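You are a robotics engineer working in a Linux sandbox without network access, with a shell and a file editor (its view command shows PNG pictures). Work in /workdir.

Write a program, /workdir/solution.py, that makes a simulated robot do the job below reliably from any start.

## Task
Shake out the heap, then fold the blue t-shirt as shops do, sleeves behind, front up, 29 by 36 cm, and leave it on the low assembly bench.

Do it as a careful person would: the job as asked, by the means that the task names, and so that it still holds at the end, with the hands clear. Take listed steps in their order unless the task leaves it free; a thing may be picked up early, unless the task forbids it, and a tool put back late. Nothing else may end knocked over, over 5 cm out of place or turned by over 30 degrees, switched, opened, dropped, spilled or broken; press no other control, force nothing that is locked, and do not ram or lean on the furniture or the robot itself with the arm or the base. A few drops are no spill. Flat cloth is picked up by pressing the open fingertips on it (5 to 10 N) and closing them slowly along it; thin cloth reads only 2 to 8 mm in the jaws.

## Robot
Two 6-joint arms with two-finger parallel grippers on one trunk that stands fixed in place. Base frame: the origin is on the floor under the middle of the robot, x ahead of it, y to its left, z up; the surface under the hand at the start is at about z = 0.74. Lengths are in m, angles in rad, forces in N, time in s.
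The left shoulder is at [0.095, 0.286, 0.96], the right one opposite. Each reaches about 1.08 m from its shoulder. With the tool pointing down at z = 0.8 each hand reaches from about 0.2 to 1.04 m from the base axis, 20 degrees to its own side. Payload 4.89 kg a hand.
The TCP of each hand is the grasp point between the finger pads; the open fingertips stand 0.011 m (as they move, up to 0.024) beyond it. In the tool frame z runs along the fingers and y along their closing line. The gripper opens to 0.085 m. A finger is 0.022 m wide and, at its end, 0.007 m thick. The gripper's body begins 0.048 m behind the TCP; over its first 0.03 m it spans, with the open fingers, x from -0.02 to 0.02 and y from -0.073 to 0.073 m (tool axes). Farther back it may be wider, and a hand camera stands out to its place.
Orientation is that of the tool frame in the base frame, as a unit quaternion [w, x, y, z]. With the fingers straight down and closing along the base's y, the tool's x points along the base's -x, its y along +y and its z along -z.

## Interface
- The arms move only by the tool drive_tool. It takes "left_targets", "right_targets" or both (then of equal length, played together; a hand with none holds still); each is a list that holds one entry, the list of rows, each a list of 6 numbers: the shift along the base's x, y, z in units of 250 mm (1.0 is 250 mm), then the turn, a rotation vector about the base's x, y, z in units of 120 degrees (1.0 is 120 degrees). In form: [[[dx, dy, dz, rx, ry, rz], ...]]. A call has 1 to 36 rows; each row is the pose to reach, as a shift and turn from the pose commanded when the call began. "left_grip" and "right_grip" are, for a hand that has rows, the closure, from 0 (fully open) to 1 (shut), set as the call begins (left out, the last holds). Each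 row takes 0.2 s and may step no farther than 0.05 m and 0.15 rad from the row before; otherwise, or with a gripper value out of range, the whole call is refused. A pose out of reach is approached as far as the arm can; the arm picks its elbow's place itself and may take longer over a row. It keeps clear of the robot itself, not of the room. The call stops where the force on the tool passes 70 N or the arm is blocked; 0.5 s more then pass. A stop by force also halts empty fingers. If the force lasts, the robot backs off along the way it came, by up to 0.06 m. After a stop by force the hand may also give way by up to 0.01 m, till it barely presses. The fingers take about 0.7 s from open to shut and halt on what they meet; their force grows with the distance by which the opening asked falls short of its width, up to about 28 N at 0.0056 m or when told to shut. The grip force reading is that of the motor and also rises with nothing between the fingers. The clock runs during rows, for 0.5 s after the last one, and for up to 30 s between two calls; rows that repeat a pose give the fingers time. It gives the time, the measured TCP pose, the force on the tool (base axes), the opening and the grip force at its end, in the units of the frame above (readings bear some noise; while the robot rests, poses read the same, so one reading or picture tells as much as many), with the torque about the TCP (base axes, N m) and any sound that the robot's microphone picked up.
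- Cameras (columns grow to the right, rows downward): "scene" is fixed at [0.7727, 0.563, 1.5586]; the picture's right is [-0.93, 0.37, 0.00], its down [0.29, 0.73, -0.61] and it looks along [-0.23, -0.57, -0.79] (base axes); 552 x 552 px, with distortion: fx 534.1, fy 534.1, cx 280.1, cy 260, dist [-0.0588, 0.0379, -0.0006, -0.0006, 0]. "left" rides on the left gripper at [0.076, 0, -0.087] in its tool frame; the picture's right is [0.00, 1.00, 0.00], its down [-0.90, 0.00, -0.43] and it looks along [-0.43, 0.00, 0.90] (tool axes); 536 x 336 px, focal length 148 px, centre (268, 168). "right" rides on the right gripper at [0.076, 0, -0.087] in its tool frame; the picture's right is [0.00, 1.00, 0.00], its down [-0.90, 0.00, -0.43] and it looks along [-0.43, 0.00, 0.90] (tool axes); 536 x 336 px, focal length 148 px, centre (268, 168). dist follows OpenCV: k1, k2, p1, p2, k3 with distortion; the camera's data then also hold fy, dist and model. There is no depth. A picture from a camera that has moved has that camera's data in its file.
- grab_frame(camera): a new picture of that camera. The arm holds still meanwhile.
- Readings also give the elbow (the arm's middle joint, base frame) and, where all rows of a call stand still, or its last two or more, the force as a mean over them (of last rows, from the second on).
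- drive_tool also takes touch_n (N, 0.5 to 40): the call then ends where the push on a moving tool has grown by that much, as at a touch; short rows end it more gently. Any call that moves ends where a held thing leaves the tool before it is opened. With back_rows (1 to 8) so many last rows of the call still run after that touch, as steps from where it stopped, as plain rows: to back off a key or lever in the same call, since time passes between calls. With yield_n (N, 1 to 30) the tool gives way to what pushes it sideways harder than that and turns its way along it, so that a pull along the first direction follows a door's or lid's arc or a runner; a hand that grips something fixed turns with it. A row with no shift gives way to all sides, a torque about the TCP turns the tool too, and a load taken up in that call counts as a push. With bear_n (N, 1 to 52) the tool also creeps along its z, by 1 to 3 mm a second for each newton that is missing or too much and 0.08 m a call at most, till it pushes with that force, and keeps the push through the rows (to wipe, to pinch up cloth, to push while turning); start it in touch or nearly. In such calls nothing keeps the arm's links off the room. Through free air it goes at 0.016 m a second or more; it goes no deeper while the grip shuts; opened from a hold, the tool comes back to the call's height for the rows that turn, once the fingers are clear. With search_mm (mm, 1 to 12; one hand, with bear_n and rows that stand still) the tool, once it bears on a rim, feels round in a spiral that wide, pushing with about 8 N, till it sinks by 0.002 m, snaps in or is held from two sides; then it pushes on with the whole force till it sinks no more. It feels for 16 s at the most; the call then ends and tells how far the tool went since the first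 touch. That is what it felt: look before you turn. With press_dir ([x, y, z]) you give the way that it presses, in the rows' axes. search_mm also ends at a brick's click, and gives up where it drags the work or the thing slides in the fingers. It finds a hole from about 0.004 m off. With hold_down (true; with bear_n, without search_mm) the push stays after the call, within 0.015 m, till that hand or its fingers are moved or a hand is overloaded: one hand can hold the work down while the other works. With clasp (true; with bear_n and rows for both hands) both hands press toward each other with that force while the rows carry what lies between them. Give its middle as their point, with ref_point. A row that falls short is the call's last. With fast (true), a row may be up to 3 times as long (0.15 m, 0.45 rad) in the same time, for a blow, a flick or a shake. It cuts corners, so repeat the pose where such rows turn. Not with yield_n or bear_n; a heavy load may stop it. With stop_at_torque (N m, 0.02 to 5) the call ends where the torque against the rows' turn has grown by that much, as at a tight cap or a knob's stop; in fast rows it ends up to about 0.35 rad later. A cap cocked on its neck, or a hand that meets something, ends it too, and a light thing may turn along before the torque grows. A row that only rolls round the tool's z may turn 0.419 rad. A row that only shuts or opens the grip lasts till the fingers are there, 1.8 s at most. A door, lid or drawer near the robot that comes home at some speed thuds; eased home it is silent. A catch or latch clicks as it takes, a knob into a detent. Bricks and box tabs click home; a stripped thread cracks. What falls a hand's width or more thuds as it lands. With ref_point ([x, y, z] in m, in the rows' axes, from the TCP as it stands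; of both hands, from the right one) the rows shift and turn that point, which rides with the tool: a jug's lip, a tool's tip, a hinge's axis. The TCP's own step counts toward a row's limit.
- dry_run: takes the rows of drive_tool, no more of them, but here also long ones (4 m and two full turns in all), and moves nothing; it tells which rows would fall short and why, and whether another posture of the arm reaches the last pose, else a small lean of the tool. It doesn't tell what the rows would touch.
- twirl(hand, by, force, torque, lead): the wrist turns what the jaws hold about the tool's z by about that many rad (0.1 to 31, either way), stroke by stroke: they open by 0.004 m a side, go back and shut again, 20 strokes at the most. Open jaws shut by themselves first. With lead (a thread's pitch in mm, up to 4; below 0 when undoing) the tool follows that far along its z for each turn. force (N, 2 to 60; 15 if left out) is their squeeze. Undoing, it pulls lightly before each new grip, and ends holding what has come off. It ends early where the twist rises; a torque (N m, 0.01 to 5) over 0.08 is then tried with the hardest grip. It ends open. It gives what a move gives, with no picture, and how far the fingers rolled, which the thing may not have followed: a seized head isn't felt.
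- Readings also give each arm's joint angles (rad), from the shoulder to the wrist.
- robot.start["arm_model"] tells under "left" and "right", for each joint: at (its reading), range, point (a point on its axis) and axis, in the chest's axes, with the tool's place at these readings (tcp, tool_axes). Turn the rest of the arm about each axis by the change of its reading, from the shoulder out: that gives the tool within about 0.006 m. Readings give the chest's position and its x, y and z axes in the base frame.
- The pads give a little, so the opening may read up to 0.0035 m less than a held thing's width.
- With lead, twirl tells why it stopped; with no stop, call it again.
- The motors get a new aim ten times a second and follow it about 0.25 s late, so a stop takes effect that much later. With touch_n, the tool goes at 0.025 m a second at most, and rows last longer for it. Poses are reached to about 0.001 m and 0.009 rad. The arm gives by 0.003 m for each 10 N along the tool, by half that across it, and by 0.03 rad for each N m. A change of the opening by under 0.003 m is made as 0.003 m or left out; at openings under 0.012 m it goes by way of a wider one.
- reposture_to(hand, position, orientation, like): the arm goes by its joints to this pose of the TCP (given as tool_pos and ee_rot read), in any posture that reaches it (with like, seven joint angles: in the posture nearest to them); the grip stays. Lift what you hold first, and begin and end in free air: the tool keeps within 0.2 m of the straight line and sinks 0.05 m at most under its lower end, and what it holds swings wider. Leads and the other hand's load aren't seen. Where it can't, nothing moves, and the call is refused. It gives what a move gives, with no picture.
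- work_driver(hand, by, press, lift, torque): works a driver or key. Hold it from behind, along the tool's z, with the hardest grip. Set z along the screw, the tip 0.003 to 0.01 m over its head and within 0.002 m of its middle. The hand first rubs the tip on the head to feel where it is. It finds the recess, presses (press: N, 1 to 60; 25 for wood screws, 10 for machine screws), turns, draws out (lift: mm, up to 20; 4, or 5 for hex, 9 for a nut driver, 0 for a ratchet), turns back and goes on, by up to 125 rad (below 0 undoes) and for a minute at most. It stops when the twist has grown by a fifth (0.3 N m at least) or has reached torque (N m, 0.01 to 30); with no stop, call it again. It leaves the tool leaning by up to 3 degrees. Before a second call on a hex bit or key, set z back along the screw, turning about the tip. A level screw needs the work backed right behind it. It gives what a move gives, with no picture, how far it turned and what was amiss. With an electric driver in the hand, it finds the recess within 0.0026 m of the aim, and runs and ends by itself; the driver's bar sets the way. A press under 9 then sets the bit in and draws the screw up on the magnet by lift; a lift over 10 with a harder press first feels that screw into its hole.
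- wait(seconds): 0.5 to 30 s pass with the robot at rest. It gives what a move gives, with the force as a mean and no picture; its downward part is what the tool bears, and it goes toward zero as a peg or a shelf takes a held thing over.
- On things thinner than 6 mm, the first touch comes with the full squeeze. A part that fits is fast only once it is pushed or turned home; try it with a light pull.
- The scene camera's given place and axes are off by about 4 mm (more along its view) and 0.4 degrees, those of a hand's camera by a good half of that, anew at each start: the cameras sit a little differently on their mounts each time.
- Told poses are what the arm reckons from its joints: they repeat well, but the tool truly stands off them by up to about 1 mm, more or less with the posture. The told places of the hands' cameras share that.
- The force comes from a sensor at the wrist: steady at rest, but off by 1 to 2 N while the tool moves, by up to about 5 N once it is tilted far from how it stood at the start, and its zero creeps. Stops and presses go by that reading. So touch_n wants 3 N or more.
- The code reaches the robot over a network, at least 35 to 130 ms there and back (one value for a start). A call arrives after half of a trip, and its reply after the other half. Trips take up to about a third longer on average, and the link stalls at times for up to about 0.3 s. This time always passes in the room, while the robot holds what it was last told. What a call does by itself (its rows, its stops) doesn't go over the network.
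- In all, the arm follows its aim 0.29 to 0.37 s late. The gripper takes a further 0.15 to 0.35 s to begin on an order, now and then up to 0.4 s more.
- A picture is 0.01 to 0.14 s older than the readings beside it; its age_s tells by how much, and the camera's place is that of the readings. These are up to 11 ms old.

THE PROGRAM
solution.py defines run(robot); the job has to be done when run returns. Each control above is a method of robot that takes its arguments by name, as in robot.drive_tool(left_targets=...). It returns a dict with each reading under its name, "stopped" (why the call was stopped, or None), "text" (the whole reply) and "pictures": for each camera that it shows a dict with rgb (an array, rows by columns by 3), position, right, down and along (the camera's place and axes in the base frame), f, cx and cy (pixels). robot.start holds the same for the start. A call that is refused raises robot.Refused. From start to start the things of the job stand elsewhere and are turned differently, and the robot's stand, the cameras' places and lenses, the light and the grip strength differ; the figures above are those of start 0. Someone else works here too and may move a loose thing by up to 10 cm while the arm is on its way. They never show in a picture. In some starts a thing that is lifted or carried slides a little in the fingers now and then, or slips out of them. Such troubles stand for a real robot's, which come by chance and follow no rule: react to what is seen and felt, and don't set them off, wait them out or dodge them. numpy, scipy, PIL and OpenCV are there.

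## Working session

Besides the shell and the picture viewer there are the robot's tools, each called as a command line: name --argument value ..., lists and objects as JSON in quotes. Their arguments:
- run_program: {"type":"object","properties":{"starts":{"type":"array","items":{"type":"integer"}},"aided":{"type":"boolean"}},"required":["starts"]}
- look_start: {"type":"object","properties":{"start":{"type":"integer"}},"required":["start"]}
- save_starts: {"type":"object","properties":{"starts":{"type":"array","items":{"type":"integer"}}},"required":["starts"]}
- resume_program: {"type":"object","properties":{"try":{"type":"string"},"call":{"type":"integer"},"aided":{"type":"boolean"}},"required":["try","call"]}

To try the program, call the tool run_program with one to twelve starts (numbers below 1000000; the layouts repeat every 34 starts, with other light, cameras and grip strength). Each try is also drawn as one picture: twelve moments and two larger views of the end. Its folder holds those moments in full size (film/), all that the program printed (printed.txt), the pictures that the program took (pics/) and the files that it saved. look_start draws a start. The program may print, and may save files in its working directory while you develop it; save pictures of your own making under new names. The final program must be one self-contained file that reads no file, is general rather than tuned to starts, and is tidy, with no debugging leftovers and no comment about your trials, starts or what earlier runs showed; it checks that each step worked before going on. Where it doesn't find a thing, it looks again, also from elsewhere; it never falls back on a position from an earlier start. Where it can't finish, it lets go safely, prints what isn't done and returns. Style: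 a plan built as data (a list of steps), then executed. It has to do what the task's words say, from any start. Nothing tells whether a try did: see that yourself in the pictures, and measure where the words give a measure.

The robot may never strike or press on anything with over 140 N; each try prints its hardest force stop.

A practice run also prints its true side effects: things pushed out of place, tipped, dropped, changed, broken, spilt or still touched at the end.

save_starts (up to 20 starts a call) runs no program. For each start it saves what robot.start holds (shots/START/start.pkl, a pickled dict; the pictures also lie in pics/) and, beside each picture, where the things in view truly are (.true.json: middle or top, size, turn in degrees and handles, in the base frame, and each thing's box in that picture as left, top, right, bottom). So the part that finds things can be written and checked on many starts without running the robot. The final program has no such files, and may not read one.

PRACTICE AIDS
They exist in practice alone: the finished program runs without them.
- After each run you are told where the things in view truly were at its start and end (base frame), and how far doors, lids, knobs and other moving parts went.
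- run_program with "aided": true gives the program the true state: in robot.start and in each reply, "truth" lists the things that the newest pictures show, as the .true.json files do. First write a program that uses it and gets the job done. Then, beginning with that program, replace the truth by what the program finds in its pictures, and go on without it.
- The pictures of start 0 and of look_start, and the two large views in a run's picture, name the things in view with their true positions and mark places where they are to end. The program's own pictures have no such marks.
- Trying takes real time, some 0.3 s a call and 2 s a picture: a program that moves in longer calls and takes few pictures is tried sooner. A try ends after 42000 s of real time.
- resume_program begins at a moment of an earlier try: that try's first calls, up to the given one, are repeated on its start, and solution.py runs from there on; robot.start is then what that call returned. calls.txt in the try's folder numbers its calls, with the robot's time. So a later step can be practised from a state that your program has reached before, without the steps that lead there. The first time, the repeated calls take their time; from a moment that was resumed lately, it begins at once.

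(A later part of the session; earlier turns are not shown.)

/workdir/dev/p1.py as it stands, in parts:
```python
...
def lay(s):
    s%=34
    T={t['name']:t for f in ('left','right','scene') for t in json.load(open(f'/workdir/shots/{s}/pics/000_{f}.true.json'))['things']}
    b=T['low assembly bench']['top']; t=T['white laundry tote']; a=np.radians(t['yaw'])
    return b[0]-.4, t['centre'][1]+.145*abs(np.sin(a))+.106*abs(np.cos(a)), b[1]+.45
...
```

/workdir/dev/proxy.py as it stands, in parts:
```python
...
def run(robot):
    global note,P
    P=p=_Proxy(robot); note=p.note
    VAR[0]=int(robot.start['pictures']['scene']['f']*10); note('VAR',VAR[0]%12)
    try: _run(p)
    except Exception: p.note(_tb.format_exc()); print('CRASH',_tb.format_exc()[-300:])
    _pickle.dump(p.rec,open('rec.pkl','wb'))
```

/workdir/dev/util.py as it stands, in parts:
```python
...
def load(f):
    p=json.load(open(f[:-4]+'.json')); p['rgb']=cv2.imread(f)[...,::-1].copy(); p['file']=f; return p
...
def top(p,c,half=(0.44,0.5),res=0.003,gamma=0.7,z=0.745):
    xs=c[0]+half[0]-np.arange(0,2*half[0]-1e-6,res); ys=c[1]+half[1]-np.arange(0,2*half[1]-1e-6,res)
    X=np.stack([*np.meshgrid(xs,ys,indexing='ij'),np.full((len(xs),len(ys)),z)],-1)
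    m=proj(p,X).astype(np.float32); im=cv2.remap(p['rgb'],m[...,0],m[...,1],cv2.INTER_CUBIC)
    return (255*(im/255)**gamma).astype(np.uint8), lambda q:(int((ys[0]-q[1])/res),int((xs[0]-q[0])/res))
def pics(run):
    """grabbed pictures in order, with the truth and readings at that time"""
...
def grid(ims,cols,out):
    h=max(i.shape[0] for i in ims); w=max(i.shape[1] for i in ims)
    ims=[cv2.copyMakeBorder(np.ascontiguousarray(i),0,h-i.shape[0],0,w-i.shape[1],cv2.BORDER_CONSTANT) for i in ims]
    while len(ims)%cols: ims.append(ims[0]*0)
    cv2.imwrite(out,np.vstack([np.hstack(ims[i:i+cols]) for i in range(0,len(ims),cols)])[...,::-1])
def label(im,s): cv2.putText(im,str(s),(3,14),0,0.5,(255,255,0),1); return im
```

```bash
cd /workdir; mkdir -p keep; for d in runs/011_*; do mkdir -p keep/$(basename $d); cp -r $d/pics $d/rec.pkl keep/$(basename $d)/; done; du -sh keep; for s in 2 7 3 12 17 25; do echo == $s; grep -E '^   # (STEP|sleeve|spots|VAR|REF)|STOP|SHORT' runs/011_start$s/log.txt | cut -c5-170 | sed 's/# //; s/: (/ /g; s/[][]//g'; tail -30 runs/011_start$s/log.txt | grep -E '^[0-9]+ \[' | tail -1 | cut -c1-30; done; cat dev/p3.py
```

```text
44M	keep
== 2
 VAR 6
 STEP shake out the heap 0.236 0.015 0.828 area 0.043 print False
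 spots {'left' 0.387, 0.383, 0.05, 0.08, 0.2, 0.14)}
 spots {'right' 0.48, 0.376, 0.29, 0.22, 0.03, 0.25)}
1590 t=33.3 spread/stretch/carry n=12 L(0.309 0.723 1.330) w4.1 F(-0.4 -2.0 -0.3) R(0.309 0.120 1.326) w4.4 F(-0.2 2.7 -1.0) STOP stopped in row 8 (left hand): the f
 sleeve_end mine 0 true 1 0.769 0.815
 STEP spread the sleeves 0.236 0.02  0.828 area 0.165 print False
 spots {'left' 0.578, 0.493, 0.37, 0.01, 0.42, 0.11), 'right' 0.89, 0.126, 0.63, 0.49, 0.07, 0.4)}
2817 t=67.2 spread/stretch/carry n=6 L(0.289 0.763 1.396) w4.4 F(-0.4 -3.3 -0.5) R(0.291 0.084 1.396) w3.7 F(0.5 2.4 -0.4) STOP stopped in row 6 (left hand): the for
 STEP spread the sleeves 0.236 0.021 0.832 area 0.226 print False
 spots {'left' 0.885, 0.745, 0.41, 0.01, 0.54, 0.71), 'right' 0.901, 0.11, 0.67, 0.64, 0.27, 0.37)}
 STEP shake out the heap 0.236 0.017 0.828 area 0.225 print False
 spots {'left' 0.532, 0.148, 0.49, 0.67, 0.18, 0.02)}
 spots {'right' 0.468, 0.234, 0.13, 0.05, 0.02, 0.43)}
5441 t=140.8 spread/stretch/carry n=6 L(0.309 0.775 1.330) w3.7 F(-0.1 -3.3 -0.7) R(0.306 0.068 1.326) w4.8 F(-0.1 3.2 -1.3) STOP stopped in row 5 (right hand): the 
 STEP lay the shirt flat 0.236 0.02  0.832 area 0.277 print True
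 spots {'left' 0.421, 0.69, 0.03, 0.46, 0.76, 0.46), 'right' 0.401, 0.255, 0.45, 0.03, 0.51, 0.69)}
 STEP lay the shirt flat 0.236 0.021 0.828 area 0.274 print True
 spots {'left' 0.269, 0.562, 0.02, 0.45, 0.68, 0.49), 'right' 0.276, 0.139, 0.44, 0.03, 0.49, 0.67)}
 STEP fold the right side behind 0.236 0.017 0.832 area 0.322 print True
 spots {'left' 0.855, 0.236, 0.7, 0.61, 0.17, 0.38), 'right' 0.273, 0.231, 0.35, 0.12, 0.51, 0.62)}
 STEP fold the left side behind 0.236 0.024 0.828 area 0.245 print True
 spots {'left' 0.835, 0.355, 0.6, 0.62, 0.2, 0.13), 'right' 0.253, 0.357, 0.07, 0.23, 0.54, 0.52)}
 STEP shake out the heap 0.236 0.021 0.828 area 0.191 print True
119 [8715] t=246.2 survey n=1 
== 7
 VAR 6
 STEP shake out the heap  0.236 -0.003  0.824 area 0.044 print False
 spots {'left' 0.394, 0.188, 0.11, 0.17, 0.01, 0.17)}
 spots {'right' 0.376, 0.22, 0.02, 0.29, 0.44, 0.23)}
1666 t=35.0 spread/stretch/carry n=6 L(0.321 0.783 1.330) w3.7 F(-0.4 -3.0 -0.5) R(0.320 0.039 1.326) w4.7 F(0.7 2.7 -0.7) STOP stopped in row 6 (left hand): the for
 sleeve_end mine 1 true 0 0.866 0.842
 STEP spread the sleeves 0.236 0.008 0.824 area 0.204 print True
 spots {'left' 0.956, 0.773, 0.73, 0.5, 0.03, 0.68), 'right' 0.49, 0.289, 0.47, 0.2, 0.64, 0.02)}
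 sleeve_end mine 0 true 0 0.839 0.843
 STEP spread the sleeves 0.236 0.009 0.824 area 0.206 print True
 spots {'left' 0.956, 0.747, 0.7, 0.48, 0.01, 0.67), 'right' 0.486, 0.292, 0.48, 0.2, 0.65, 0.02)}
 STEP turn the front up 0.236 0.009 0.824 area 0.244 print False
 spots {'left' 0.47, 0.634, 0.44, 0.03, 0.43, 0.7), 'right' 0.431, 0.216, 0.03, 0.45, 0.7, 0.47)}
 spots {'left' 0.703, 0.103, 0.02, 0.41, 0.6, 0.23), 'right' 0.319, 0.097, 0.4, 0.04, 0.46, 0.21)}
5011 t=133.7 spread/stretch/carry n=2 L(0.619 0.556 1.467) w4.0 F(1.0 -3.0 0.0) R(0.619 0.121 1.466) w4.3 F(-1.5 1.9 -1.5) STOP stopped in row 2 (right hand): the fo
 STEP shake out the heap 0.236 0.012 0.824 area 0.259 print True
72 [5426] t=146.1 survey n=5 L
== 3
 VAR 11
 STEP shake out the heap  0.232 -0.027  0.816 area 0.047 print False
 spots {'left' 0.597, 0.174, 0.05, 0.08, 0.2, 0.14)}
 spots {'right' 0.372, 0.396, 0.28, 0.08, 0.08, 0.18)}
1656 t=32.4 spread/stretch/carry n=9 L(0.323 0.693 1.329) w5.9 F(-0.2 -2.6 -0.7) R(0.321 0.095 1.325) w4.0 F(-0.5 3.0 -1.3) STOP stopped in row 5 (left hand): the fo
 sleeve_end mine 0 true 1 0.774 0.833
 STEP spread the sleeves  0.232 -0.029  0.816 area 0.168 print False
 spots {'left' 0.596, 0.613, 0.28, 0.14, 0.62, 0.02), 'right' 0.908, 0.09, 0.65, 0.53, 0.02, 0.62)}
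2743 t=62.5 spread/stretch/carry n=3 L(0.288 0.715 1.397) w4.7 F(-0.8 -3.1 -0.3) R(0.290 0.055 1.397) w4.3 F(0.3 3.9 -0.8) STOP stopped in row 3 (left hand): the for
 STEP turn the front up  0.232 -0.03   0.816 area 0.278 print False
 spots {'left' 0.436, 0.617, 0.03, 0.44, 0.74, 0.47), 'right' 0.392, 0.202, 0.44, 0.02, 0.53, 0.69)}
 spots {'left' 0.685, 0.069, 0.43, 0.03, 0.14, 0.63), 'right' 0.284, 0.055, 0.03, 0.43, 0.28, 0.5)}
 STEP turn the front up  0.232 -0.026  0.816 area 0.291 print False
 spots {'left' 0.267, 0.512, 0.45, 0.02, 0.49, 0.67), 'right' 0.266, 0.083, 0.03, 0.45, 0.65, 0.52)}
 spots {'left' 0.676, 0.062, 0.03, 0.36, 0.58, 0.17), 'right' 0.305, 0.051, 0.4, 0.04, 0.52, 0.3)}
6153 t=154.8 spread/stretch/carry n=2 L(0.620 0.509 1.467) w4.0 F(-0.5 -2.3 -0.1) R(0.619 0.098 1.466) w4.0 F(-2.3 1.6 1.9) STOP stopped in row 2 (left hand): the fo
 STEP lay the shirt flat  0.232 -0.026  0.816 area 0.238 print True
 spots {'left' 0.263, 0.492, 0.02, 0.38, 0.62, 0.52), 'right' 0.274, 0.113, 0.4, 0.01, 0.42, 0.64)}
7021 t=179.2 spread/stretch/carry n=2 L(0.619 0.506 1.469) w4.0 F(-0.4 -2.8 0.2) R(0.619 0.103 1.467) w4.3 F(-1.6 2.2 1.0) STOP stopped in row 2 (right hand): the fo
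 STEP fold the right side behind  0.232 -0.022  0.816 area 0.3 print True
 spots {'left' 0.831, 0.195, 0.63, 0.58, 0.11, 0.44), 'right' 0.273, 0.178, 0.33, 0.07, 0.47, 0.6)}
 STEP fold the left side behind  0.232 -0.025  0.816 area 0.248 print True
 spots {'left' 0.856, 0.303, 0.53, 0.61, 0.14, 0.26), 'right' 0.301, 0.291, 0.08, 0.19, 0.48, 0.5)}
8773 t=228.8 stretch/carry n=2 L(0.845 0.133 0.956) w4.3 F(-2.6 0.1 0.2) R(0.276 0.172 0.866) w4.0 F(4.5 2.4 -3.2) STOP stopped in row 2 (left hand): the force on t
 STEP fold the hem behind  0.232 -0.026  0.816 area 0.171 print True
 spots {'right' 0.567, 0.089, 0.34, 0.27, 0.23, 0.27), 'left' 0.56, 0.299, 0.24, 0.31, 0.21, 0.21)}
 STEP shake out the heap  0.232 -0.026  0.816 area 0.123 print True
132 [9616] t=259.7 survey n=5 
== 12
 VAR 5
 STEP shake out the heap 0.232 0.058 0.824 area 0.044 print False
 spots {'left' 0.39, 0.188, 0.11, 0.17, 0.01, 0.17)}
 spots {'right' 0.353, 0.256, 0.02, 0.27, 0.41, 0.21)}
1763 t=35.6 spread/stretch/carry n=6 L(0.291 0.814 1.330) w3.6 F(-0.5 -2.6 -0.6) R(0.289 0.067 1.327) w4.4 F(-0.5 2.0 -0.9) STOP stopped in row 6 (left hand): the fo
 sleeve_end mine 0 true 0 0.852 0.883
 STEP spread the sleeves 0.232 0.062 0.824 area 0.185 print True
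 spots {'left' 0.889, 0.772, 0.68, 0.47, 0.04, 0.65), 'right' 0.435, 0.324, 0.5, 0.2, 0.61, 0.02)}
 STEP turn the front up 0.232 0.065 0.824 area 0.242 print False
 spots {'left' 0.405, 0.673, 0.45, 0.03, 0.47, 0.7), 'right' 0.359, 0.252, 0.03, 0.44, 0.7, 0.5)}
 spots {'left' 0.691, 0.167, 0.03, 0.41, 0.64, 0.16), 'right' 0.298, 0.157, 0.4, 0.02, 0.49, 0.26)}
 STEP lay the shirt flat 0.232 0.058 0.824 area 0.288 print True
 spots {'left' 0.271, 0.604, 0.01, 0.44, 0.67, 0.5), 'right' 0.268, 0.183, 0.43, 0.02, 0.51, 0.68)}
 STEP fold the right side behind 0.232 0.061 0.82  area 0.302 print True
 spots {'left' 0.811, 0.264, 0.65, 0.58, 0.12, 0.37), 'right' 0.257, 0.263, 0.34, 0.1, 0.52, 0.62)}
6247 t=158.7 stretch/carry n=2 L(0.826 0.335 0.956) w3.6 F(-3.0 -1.1 -0.8) R(0.246 0.261 0.868) w4.1 F(3.5 0.0 -0.1) STOP stopped in row 2 (right hand): the force on
 STEP fold the left side behind 0.232 0.061 0.824 area 0.236 print True
 spots {'left' 0.828, 0.407, 0.55, 0.61, 0.15, 0.12), 'right' 0.273, 0.422, 0.09, 0.21, 0.51, 0.51)}
6917 t=178.9 stretch/carry n=1 L(0.821 0.236 0.955) w4.1 F(-3.5 0.4 -1.1) R(0.243 0.305 0.867) w4.8 F(2.9 -0.7 0.8) STOP stopped in row 1 (right hand): the force on 
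 STEP fold the hem behind 0.232 0.065 0.824 area 0.175 print True
 spots {'right' 0.544, 0.205, 0.36, 0.28, 0.24, 0.26), 'left' 0.535, 0.423, 0.22, 0.33, 0.27, 0.24)}
 STEP shake out the heap 0.232 0.055 0.824 area 0.115 print True
105 [8099] t=209.1 survey n=5 
== 17
 VAR 8
 STEP shake out the heap  0.28  -0.053  0.728 area 0.043 print False
 spots {'left' 0.436, 0.272, 0.04, 0.07, 0.19, 0.13)}
 spots {'right' 0.505, 0.325, 0.28, 0.25, 0.01, 0.27)}
1590 t=32.2 spread/stretch/carry n=9 L(0.348 0.636 1.330) w5.3 F(0.0 -3.5 -0.8) R(0.346 0.039 1.327) w6.3 F(-0.3 2.5 -0.9) STOP stopped in row 5 (left hand): the for
 STEP shake out the heap  0.28  -0.053  0.728 area 0.138 print False
 spots {'left' 0.943, 0.052, 0.57, 0.44, 0.03, 0.39)}
 spots {'right' 0.463, 0.237, 0.02, 0.17, 0.37, 0.3)}
3573 t=82.0 spread/stretch/carry n=7 L(0.348 0.708 1.330) w4.4 F(-0.6 -2.5 -0.4) R(0.347 -0.034 1.325) w3.6 F(0.1 2.5 -0.7) STOP stopped in row 7 (left hand): the fo
 STEP shake out the heap  0.28  -0.042  0.728 area 0.123 print False
 spots {'left' 0.611, 0.358, 0.47, 0.28, 0.39, 0.02)}
 spots {'right' 0.504, 0.088, 0.3, 0.02, 0.21, 0.52)}
 sleeve_end mine 0 true 0 0.827 0.845
 STEP spread the sleeves  0.28  -0.053  0.728 area 0.196 print False
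 spots {'left' 0.918, 0.668, 0.52, 0.66, 0.64, 0.01), 'right' 0.486, 0.201, 0.12, 0.47, 0.01, 0.63)}
 STEP turn the front up  0.28  -0.042  0.728 area 0.255 print False
 spots {'left' 0.449, 0.578, 0.03, 0.46, 0.73, 0.48), 'right' 0.428, 0.144, 0.45, 0.03, 0.51, 0.72)}
 spots {'left' 0.742, 0.049, 0.42, 0.03, 0.19, 0.64), 'right' 0.343, 0.04, 0.02, 0.42, 0.23, 0.51)}
 STEP turn the front up  0.28  -0.049  0.728 area 0.288 print False
 spots {'left' 0.323, 0.503, 0.44, 0.02, 0.49, 0.63), 'right' 0.319, 0.079, 0.03, 0.45, 0.67, 0.5)}
 spots {'left' 0.743, 0.044, 0.02, 0.36, 0.58, 0.19), 'right' 0.362, 0.028, 0.4, 0.03, 0.5, 0.28)}
9876 t=263.6 spread/stretch/carry n=2 L(0.620 0.493 1.466) w4.0 F(-0.9 -2.3 -0.6) R(0.620 0.067 1.466) w6.3 F(-0.6 2.9 2.7) STOP stopped in row 2 (left hand): the f
125 [10127] t=270.2 lay n=21 L
== 25
 VAR 6
 STEP shake out the heap 0.236 0.069 0.832 area 0.046 print False
 spots {'left' 0.601, 0.186, 0.04, 0.07, 0.19, 0.13)}
 spots {'right' 0.361, 0.401, 0.34, 0.08, 0.08, 0.21)}
1716 t=36.0 spread/stretch/carry n=16 L(0.290 0.767 1.329) w4.5 F(0.0 -2.4 -1.3) R(0.288 0.133 1.325) w3.9 F(-0.3 2.6 -1.3) STOP stopped in row 13 (left hand): the f
 sleeve_end mine 0 true 1 0.779 0.846
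 STEP spread the sleeves 0.236 0.081 0.832 area 0.17 print False
 spots {'left' 0.561, 0.69, 0.29, 0.17, 0.64, 0.02), 'right' 0.868, 0.158, 0.66, 0.49, 0.02, 0.62)}
2850 t=66.0 spread/stretch/carry n=2 L(0.290 0.787 1.397) w4.5 F(-0.1 -2.8 -1.0) R(0.290 0.125 1.397) w4.5 F(-0.2 2.1 -0.8) STOP stopped in row 2 (right hand): the f
 STEP turn the front up 0.236 0.078 0.832 area 0.267 print False
 spots {'left' 0.355, 0.675, 0.02, 0.45, 0.72, 0.47), 'right' 0.345, 0.261, 0.42, 0.03, 0.51, 0.69)}
 spots {'left' 0.719, 0.178, 0.43, 0.02, 0.17, 0.63), 'right' 0.309, 0.161, 0.03, 0.42, 0.26, 0.5)}
 STEP turn the front up 0.236 0.081 0.832 area 0.273 print False
 spots {'left' 0.28, 0.629, 0.45, 0.01, 0.48, 0.65), 'right' 0.282, 0.203, 0.03, 0.41, 0.62, 0.48)}
 spots {'left' 0.696, 0.174, 0.03, 0.39, 0.54, 0.19), 'right' 0.302, 0.161, 0.42, 0.01, 0.47, 0.3)}
 STEP spread the sleeves 0.236 0.077 0.832 area 0.27 print True
 spots {'left' 0.738, 0.66, 0.48, 0.64, 0.52, 0.03), 'right' 0.726, 0.135, 0.69, 0.45, 0.05, 0.49)}
7177 t=185.6 spread/stretch/carry n=5 L(0.290 0.751 1.395) w5.7 F(-0.5 -3.3 -1.3) R(0.290 0.158 1.395) w3.3 F(-0.8 1.0 -0.2) STOP stopped in row 3 (right hand): the 
 STEP lay the shirt flat 0.236 0.081 0.832 area 0.304 print True
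 spots {'left' 0.327, 0.688, 0.03, 0.44, 0.71, 0.52), 'right' 0.332, 0.263, 0.44, 0.02, 0.49, 0.69)}
 STEP lay the shirt flat 0.236 0.081 0.832 area 0.285 print True
 spots {'left' 0.273, 0.618, 0.03, 0.44, 0.71, 0.51), 'right' 0.288, 0.183, 0.46, 0.03, 0.49, 0.66)}
 STEP fold the right side behind 0.236 0.077 0.832 area 0.309 print True
 spots {'left' 0.839, 0.257, 0.69, 0.57, 0.19, 0.39), 'right' 0.277, 0.287, 0.36, 0.08, 0.48, 0.61)}
 STEP fold the left side behind 0.236 0.077 0.832 area 0.233 print True
 spots {'left' 0.844, 0.371, 0.56, 0.62, 0.17, 0.13), 'right' 0.296, 0.402, 0.09, 0.18, 0.52, 0.5)}
134 [10081] t=284.1 carry n=6 
import sys,time; sys.path[:0]=['dev','/tmp','.']
from p1 import *
from collections import Counter
def decide(v,L):
    sz=S.packet_size(v)
    if sz: return 'DONE %.3f %.3f'%sz,{}
    st,m=S.next_step(v,L,Counter()); return st.build.__name__,m[0][1]
def draw(v,ps,L,name,spots):
    im=show(v,ps,L)
    for h,q in spots.items(): cv2.circle(im,(im.shape[1]-1-int(round((q[1]+.6)/S.CELL)),im.shape[0]-1-int(round((q[0]-.1)/S.CELL))),3,(255,0,0) if h=='left' else (0,255,0),-1)
    return label(im[35:,70:-100].copy(),name)
if __name__=='__main__':
  ims=[]
  for s in (0,1,4,9,13,15,17,18,21,22,23,32):
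    for p in pics(f'runs/005_start{s}'):
        if p['n'] in (2,44,60):
            t=time.time(); v=S.View([p]); L=v.lane(lay(s)[0]); n,sp=decide(v,L); sh=S.Sheet(v)
            print(s,p['n'],n,(np.array([L.right,L.left])-lay(s)[1:]).round(3),'w%.3f l%.3f'%(sh.end_width,sh.length),sh.has_square_end(),None if sh.print is None else sh.print.round(3),round(time.time()-t,2))
            ims.append(draw(v,[p],L,f'{s} {n}',sp))
  for f in ('098','113','127'):
    p=load(f'runs/009_start13/pics/{f}_left.png'); v=S.View([p]); L=S.Lane(*lay(13)); n,sp=decide(v,L); sh=S.Sheet(v); print(f,n,sp,sh.end_width,sh.length,sh.has_square_end(),sh.print,sh.widths(.05,sh.length-.1).round(3)); ims.append(draw(v,[p],L,n,sp))
  grid(ims,8,'v/a.png')
```

```bash
cd /workdir; cat > dev/s1.py <<'E'
"""top views of all hand camera pictures of runs: python3 dev/s1.py out cols res run[:n,n..]..."""
import sys; sys.path[:0]=['dev','/tmp','.']
from util import *
import p1
def tops(run,only=None,res=0.0036):
    s=int(run.split('start')[-1].split('_')[0]); x0,ya,yb=p1.lay(s); out=[]
    for p in pics(run):
        if p['cam']=='scene' and not(only and p['n'] in only) or (only and p['n'] not in only): continue
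        if p['cam']=='scene': out.append(label(cv2.resize(p['rgb'],(int(.92/res),int(.92/res)),interpolation=cv2.INTER_AREA),f"{s}:{p['n']}")); continue
        im,f=top(p,(x0+.37,(ya+yb)/2-.02),(.42,.46),res)
        if p['truth']:
            for q,c in zip(p['truth']['own_corners']+[p['truth']['neck']],[(255,0,0)]*2+[(0,255,255)]*2+[(255,255,0)]): cv2.circle(im,f(q),2,c,-1)
        out.append(label(im,f"{s}:{p['n']}"))
    return out
if __name__=='__main__':
    ims=[]
    for a in sys.argv[4:]:
        r,_,o=a.partition(':'); ims+=tops('keep/'+r,[int(x) for x in o.split(',')] if o else None,float(sys.argv[3]))
    grid(ims,int(sys.argv[2]),sys.argv[1]); print(len(ims))
E
python3 dev/s1.py v/a.png 6 0.0036 011_start3 011_start12; python3 dev/s1.py v/b.png 6 0.0036 011_start2 011_start7
```

```text
26
25
```

View /workdir/v/a.png

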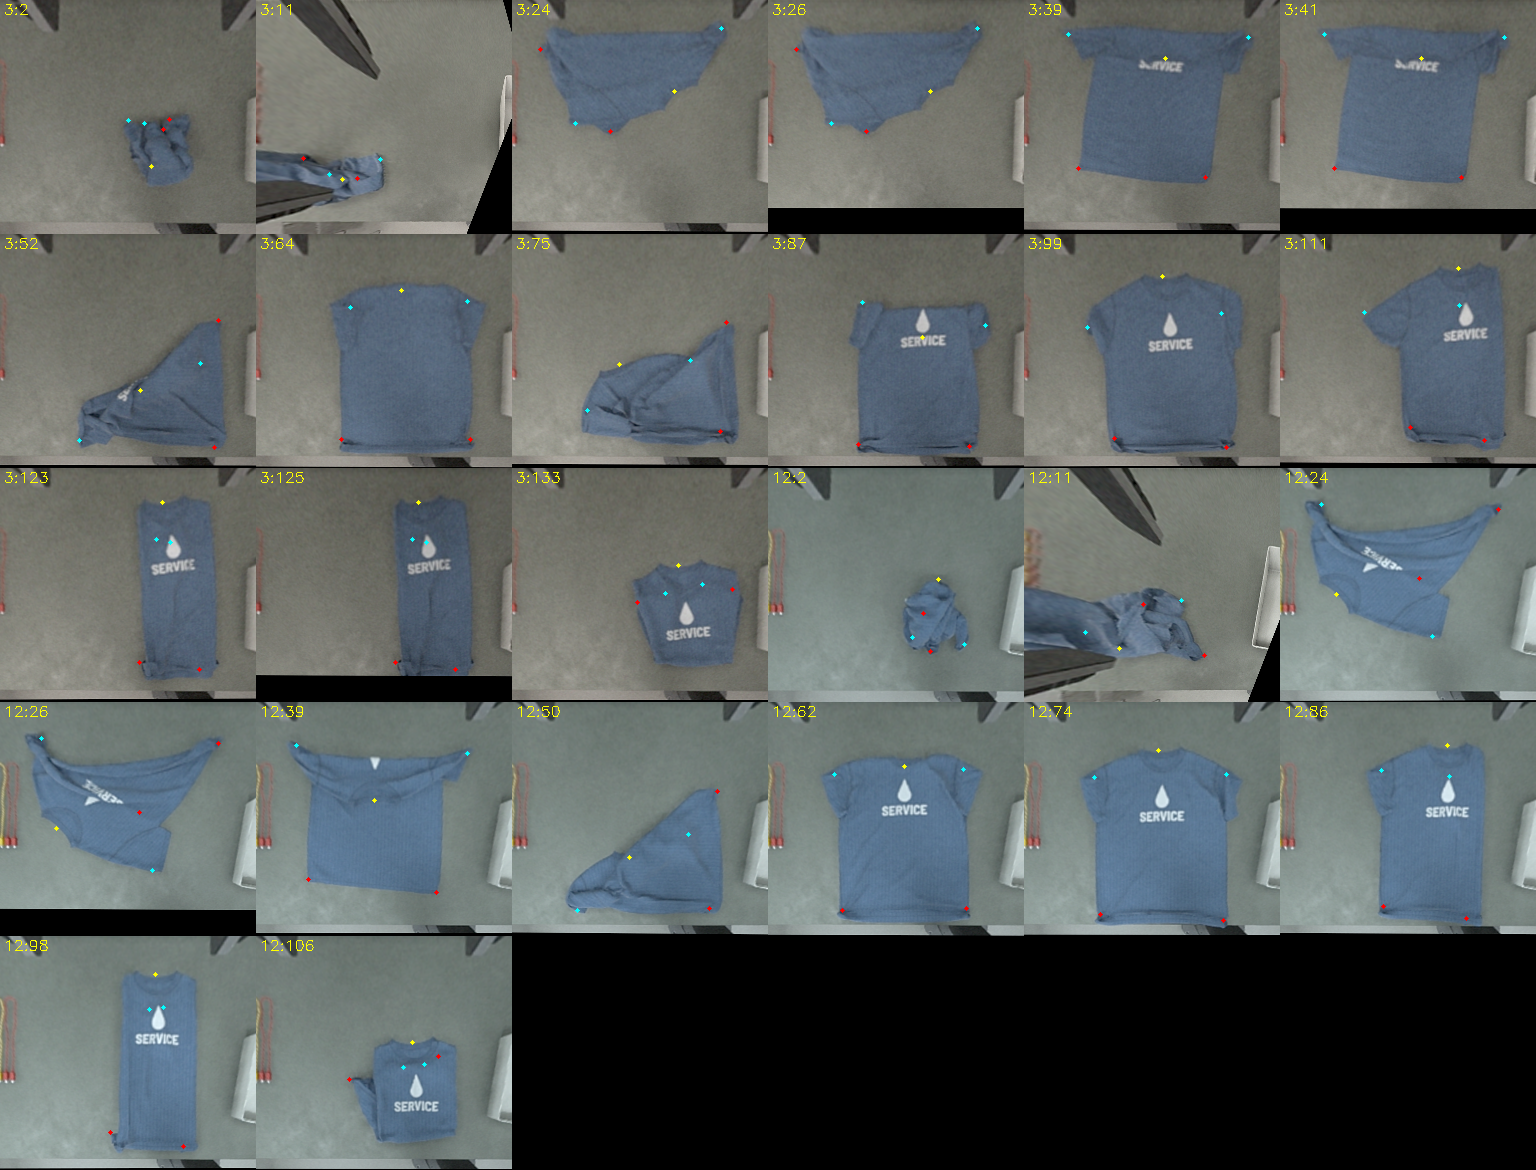

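View /workdir/v/b.png

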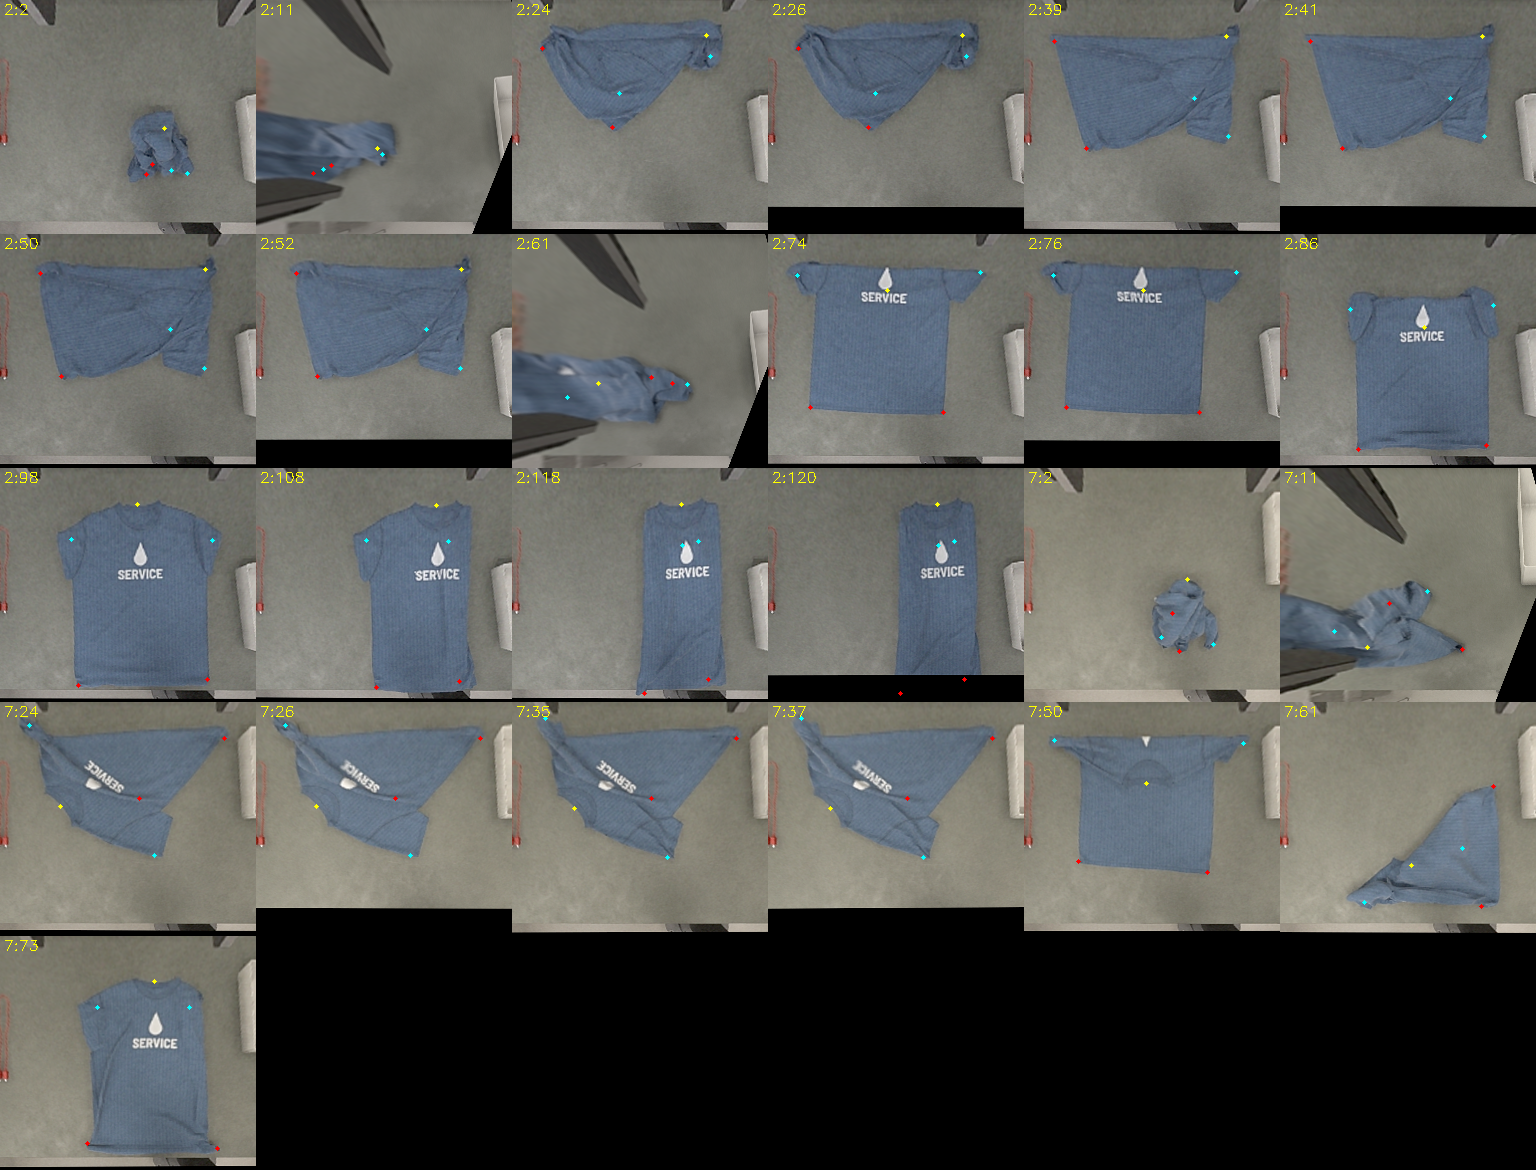

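```bash
cd /workdir; python3 dev/s1.py v/c.png 7 0.004 011_start17 011_start25
```

```text
24
```

View /workdir/v/c.png

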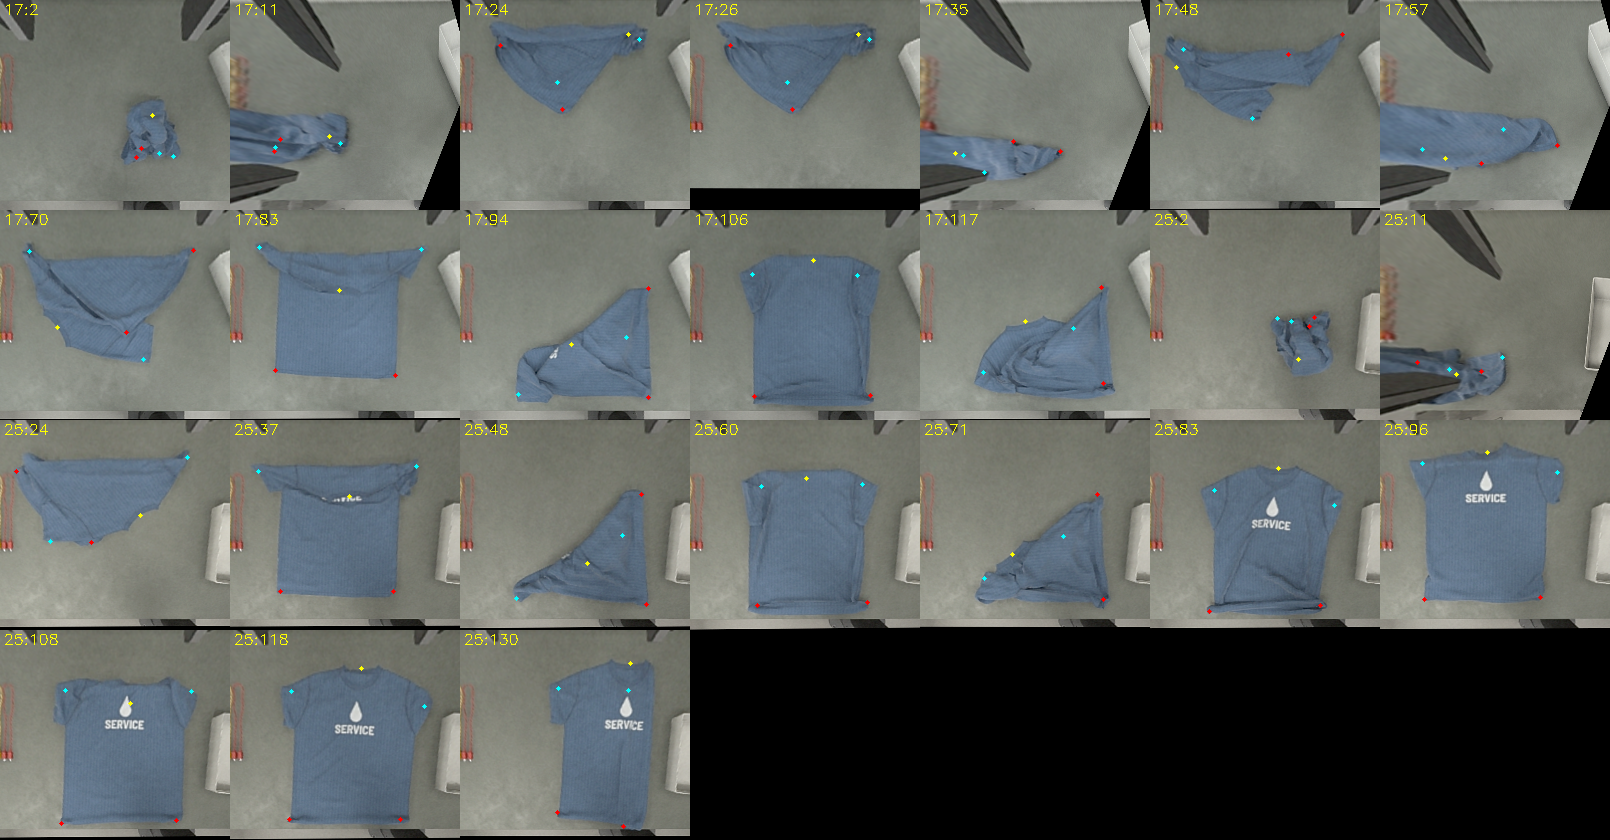

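```bash
cd /workdir; sed -n '/^74 /,$p' runs/011_start12/log.txt | grep -v '^   #' | cut -c1-175 | head -36; python3 - <<'E'
import sys; sys.path[:0]=['dev','/tmp','.']
from util import *
ims=[]
for s in (12,3,2,25):
    rec=pickle.load(open(f'keep/011_start{s}/rec.pkl','rb'))
    log={int(l.split()[0]):l for l in open(f'runs/011_start{s}/log.txt') if l[0].isdigit()}
    for p in pics(f'keep/011_start{s}'):
        if p['cam']=='scene' and 'lay_line' in log[p['n']+1] if p['n']+1 in log else False:
            ims.append(label((255*(p['rgb']/255)**.7).astype(np.uint8)[::,::].copy(),f"{s}:{p['n']}"))
grid([cv2.resize(i,(400,400),interpolation=cv2.INTER_AREA) for i in ims],4,'v/a.png')
E
```

```text
74 pic left survey (0.86, [[0.261, 0.608, 0.754], [0.24, 0.163, 0.76], [0.764, 0.153, 0.754], [0.753, 0.629, 0.758]], [0.852, 0.397, 0.742])
75 [5910] t=151.3 pinch n=9 L(0.811 0.265 0.768) w50.0 F(-0.4 -0.6 0.8) R(0.258 0.263 0.769) w50.0 F(-0.4 -0.5 2.9) 
76 [5957] t=152.6 pinch n=3 L(0.811 0.265 0.764) w50.3 F(-2.1 0.2 7.9) R(0.258 0.263 0.768) w50.3 F(-0.9 -0.8 6.8) 
77 [6088] t=155.3 pinch n=1 L(0.812 0.265 0.767) w3.6 F(0.0 -0.5 5.6) R(0.258 0.263 0.770) w4.1 F(-1.0 -1.3 7.2) 
78 [6171] t=157.0 carry n=5 L(0.813 0.335 0.956) w3.6 F(-1.0 -0.5 -0.8) R(0.257 0.263 0.867) w4.1 F(0.4 -0.4 -0.6) 
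79 [6247] t=158.7 stretch/carry n=2 L(0.826 0.335 0.956) w3.6 F(-3.0 -1.1 -0.8) R(0.246 0.261 0.868) w4.1 F(3.5 0.0 -0.1) STOP stopped in row 2 (right hand): the force on the 
80 [6282] t=159.6 stretch/carry n=1 L(0.820 0.335 0.957) w3.6 F(-1.4 -0.4 -0.5) R(0.251 0.263 0.868) w4.1 F(0.7 0.0 0.1) 
81 pic scene  (0.54, [[0.282, 0.552, 0.753], [0.248, 0.231, 0.766], [0.762, 0.287, 0.743], [0.767, 0.577, 0.758]], [0.857, 0.376, 0.827])
82 [6363] t=161.8 lay_line/carry n=7 L(0.847 0.174 0.775) w3.6 F(-2.7 0.0 1.4) R(0.253 0.174 0.776) w4.1 F(2.6 0.7 4.2) 
83 [6471] t=164.4 release n=1 L(0.848 0.174 0.775) w40.5 F(-0.4 -0.5 0.3) R(0.255 0.174 0.777) w39.9 F(0.2 -0.2 0.3) 
84 [6513] t=165.8 release n=3 L(0.847 0.175 0.940) w40.5 F(-0.7 -0.5 -0.3) R(0.253 0.173 0.868) w39.9 F(-0.3 -0.2 0.1) 
85 [6518] t=167.7 survey n=5 L(0.580 0.410 1.360) w85.2 F(-0.3 -0.3 0.3) R(0.420 -0.340 1.100) w84.8 F(-0.2 -0.6 0.1) 
86 pic left survey (0.66, [[0.29, 0.508, 0.753], [0.246, 0.21, 0.741], [0.755, 0.271, 0.741], [0.779, 0.516, 0.758]], [0.867, 0.28, 0.742])
87 [6549] t=170.8 pinch n=11 L(0.828 0.407 0.768) w50.3 F(-0.3 0.0 0.1) R(0.273 0.421 0.769) w50.0 F(-0.1 -0.1 1.6) 
88 [6601] t=172.1 pinch n=3 L(0.828 0.407 0.763) w50.3 F(-0.9 0.2 6.3) R(0.274 0.422 0.768) w50.0 F(-0.7 -0.9 6.6) 
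89 [6761] t=175.2 pinch n=1 L(0.828 0.406 0.766) w4.1 F(-0.9 -0.2 6.0) R(0.274 0.422 0.769) w4.8 F(-0.8 -0.5 6.3) 
90 [6849] t=177.2 carry n=6 L(0.806 0.237 0.957) w4.1 F(-0.5 0.0 -0.5) R(0.258 0.303 0.866) w4.8 F(0.2 -0.2 0.7) 
91 [6917] t=178.9 stretch/carry n=1 L(0.821 0.236 0.955) w4.1 F(-3.5 0.4 -1.1) R(0.243 0.305 0.867) w4.8 F(2.9 -0.7 0.8) STOP stopped in row 1 (right hand): the force on the t
92 [6949] t=179.8 stretch/carry n=1 L(0.816 0.237 0.956) w4.1 F(-1.7 0.0 -0.3) R(0.248 0.304 0.867) w4.8 F(1.2 -0.3 0.1) 
93 pic scene  (0.29, [[0.282, 0.342, 0.803], [0.247, 0.209, 0.741], [0.756, 0.277, 0.741], [0.747, 0.322, 0.752]], [0.863, 0.23, 0.826])
94 [7026] t=182.0 lay_line/carry n=7 L(0.869 0.421 0.775) w4.1 F(-4.4 -0.7 0.7) R(0.277 0.437 0.776) w4.8 F(3.6 -0.7 1.0) 
95 [7101] t=183.9 release n=1 L(0.869 0.421 0.775) w39.9 F(-0.3 0.0 0.5) R(0.277 0.438 0.776) w39.6 F(-0.2 -0.4 0.0) 
96 [7154] t=185.3 release n=3 L(0.869 0.421 0.941) w39.9 F(-0.5 0.0 -0.1) R(0.276 0.437 0.869) w39.6 F(-0.8 -0.1 -0.2) 
97 [7163] t=188.4 survey n=7 L(0.580 0.412 1.360) w85.2 F(-0.2 -0.1 0.4) R(0.420 -0.340 1.100) w85.2 F(-0.4 -0.9 0.0) 
98 pic left survey (0.51, [[0.319, 0.483, 0.755], [0.268, 0.222, 0.741], [0.768, 0.293, 0.741], [0.76, 0.343, 0.744]], [0.885, 0.322, 0.742])
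99 [7235] t=192.1 pinch n=9 L(0.535 0.423 0.768) w50.3 F(-0.3 -0.1 0.2) R(0.543 0.205 0.768) w50.3 F(-0.1 -0.4 0.7) 
100 [7298] t=193.3 pinch n=3 L(0.535 0.423 0.764) w50.3 F(-0.7 -0.3 6.7) R(0.544 0.205 0.765) w50.3 F(-0.3 -0.6 6.4) 
101 [7647] t=199.0 pinch n=1 L(0.535 0.423 0.768) w7.7 F(0.9 -1.0 7.6) R(0.544 0.205 0.769) w6.8 F(-0.2 0.2 6.6) 
102 [7954] t=203.7 carry n=19 L(0.314 0.414 0.778) w7.1 F(1.1 -0.1 2.4) R(0.324 0.195 0.778) w6.8 F(1.2 -0.5 3.7) 
103 [8035] t=205.2 release n=1 L(0.314 0.413 0.778) w39.9 F(-0.4 0.2 1.5) R(0.324 0.195 0.777) w39.6 F(-0.1 -0.6 0.3) 
104 [8091] t=206.5 release n=3 L(0.314 0.414 0.940) w40.5 F(0.0 0.0 0.1) R(0.324 0.195 0.871) w39.6 F(-0.1 -0.3 0.4) 
105 [8099] t=209.1 survey n=5 L(0.579 0.416 1.360) w85.2 F(0.0 -0.2 0.1) R(0.421 -0.340 1.101) w85.2 F(-0.2 0.0 -0.3) 
106 pic left survey (0.33, [[0.509, 0.546, 0.742], [0.59, 0.226, 0.754], [0.564, 0.275, 0.754], [0.551, 0.349, 0.746]], [0.643, 0.32, 0.742])
  File "solution.py", line 930, in run
    try: _run(p)
         ~~~~^^^
```

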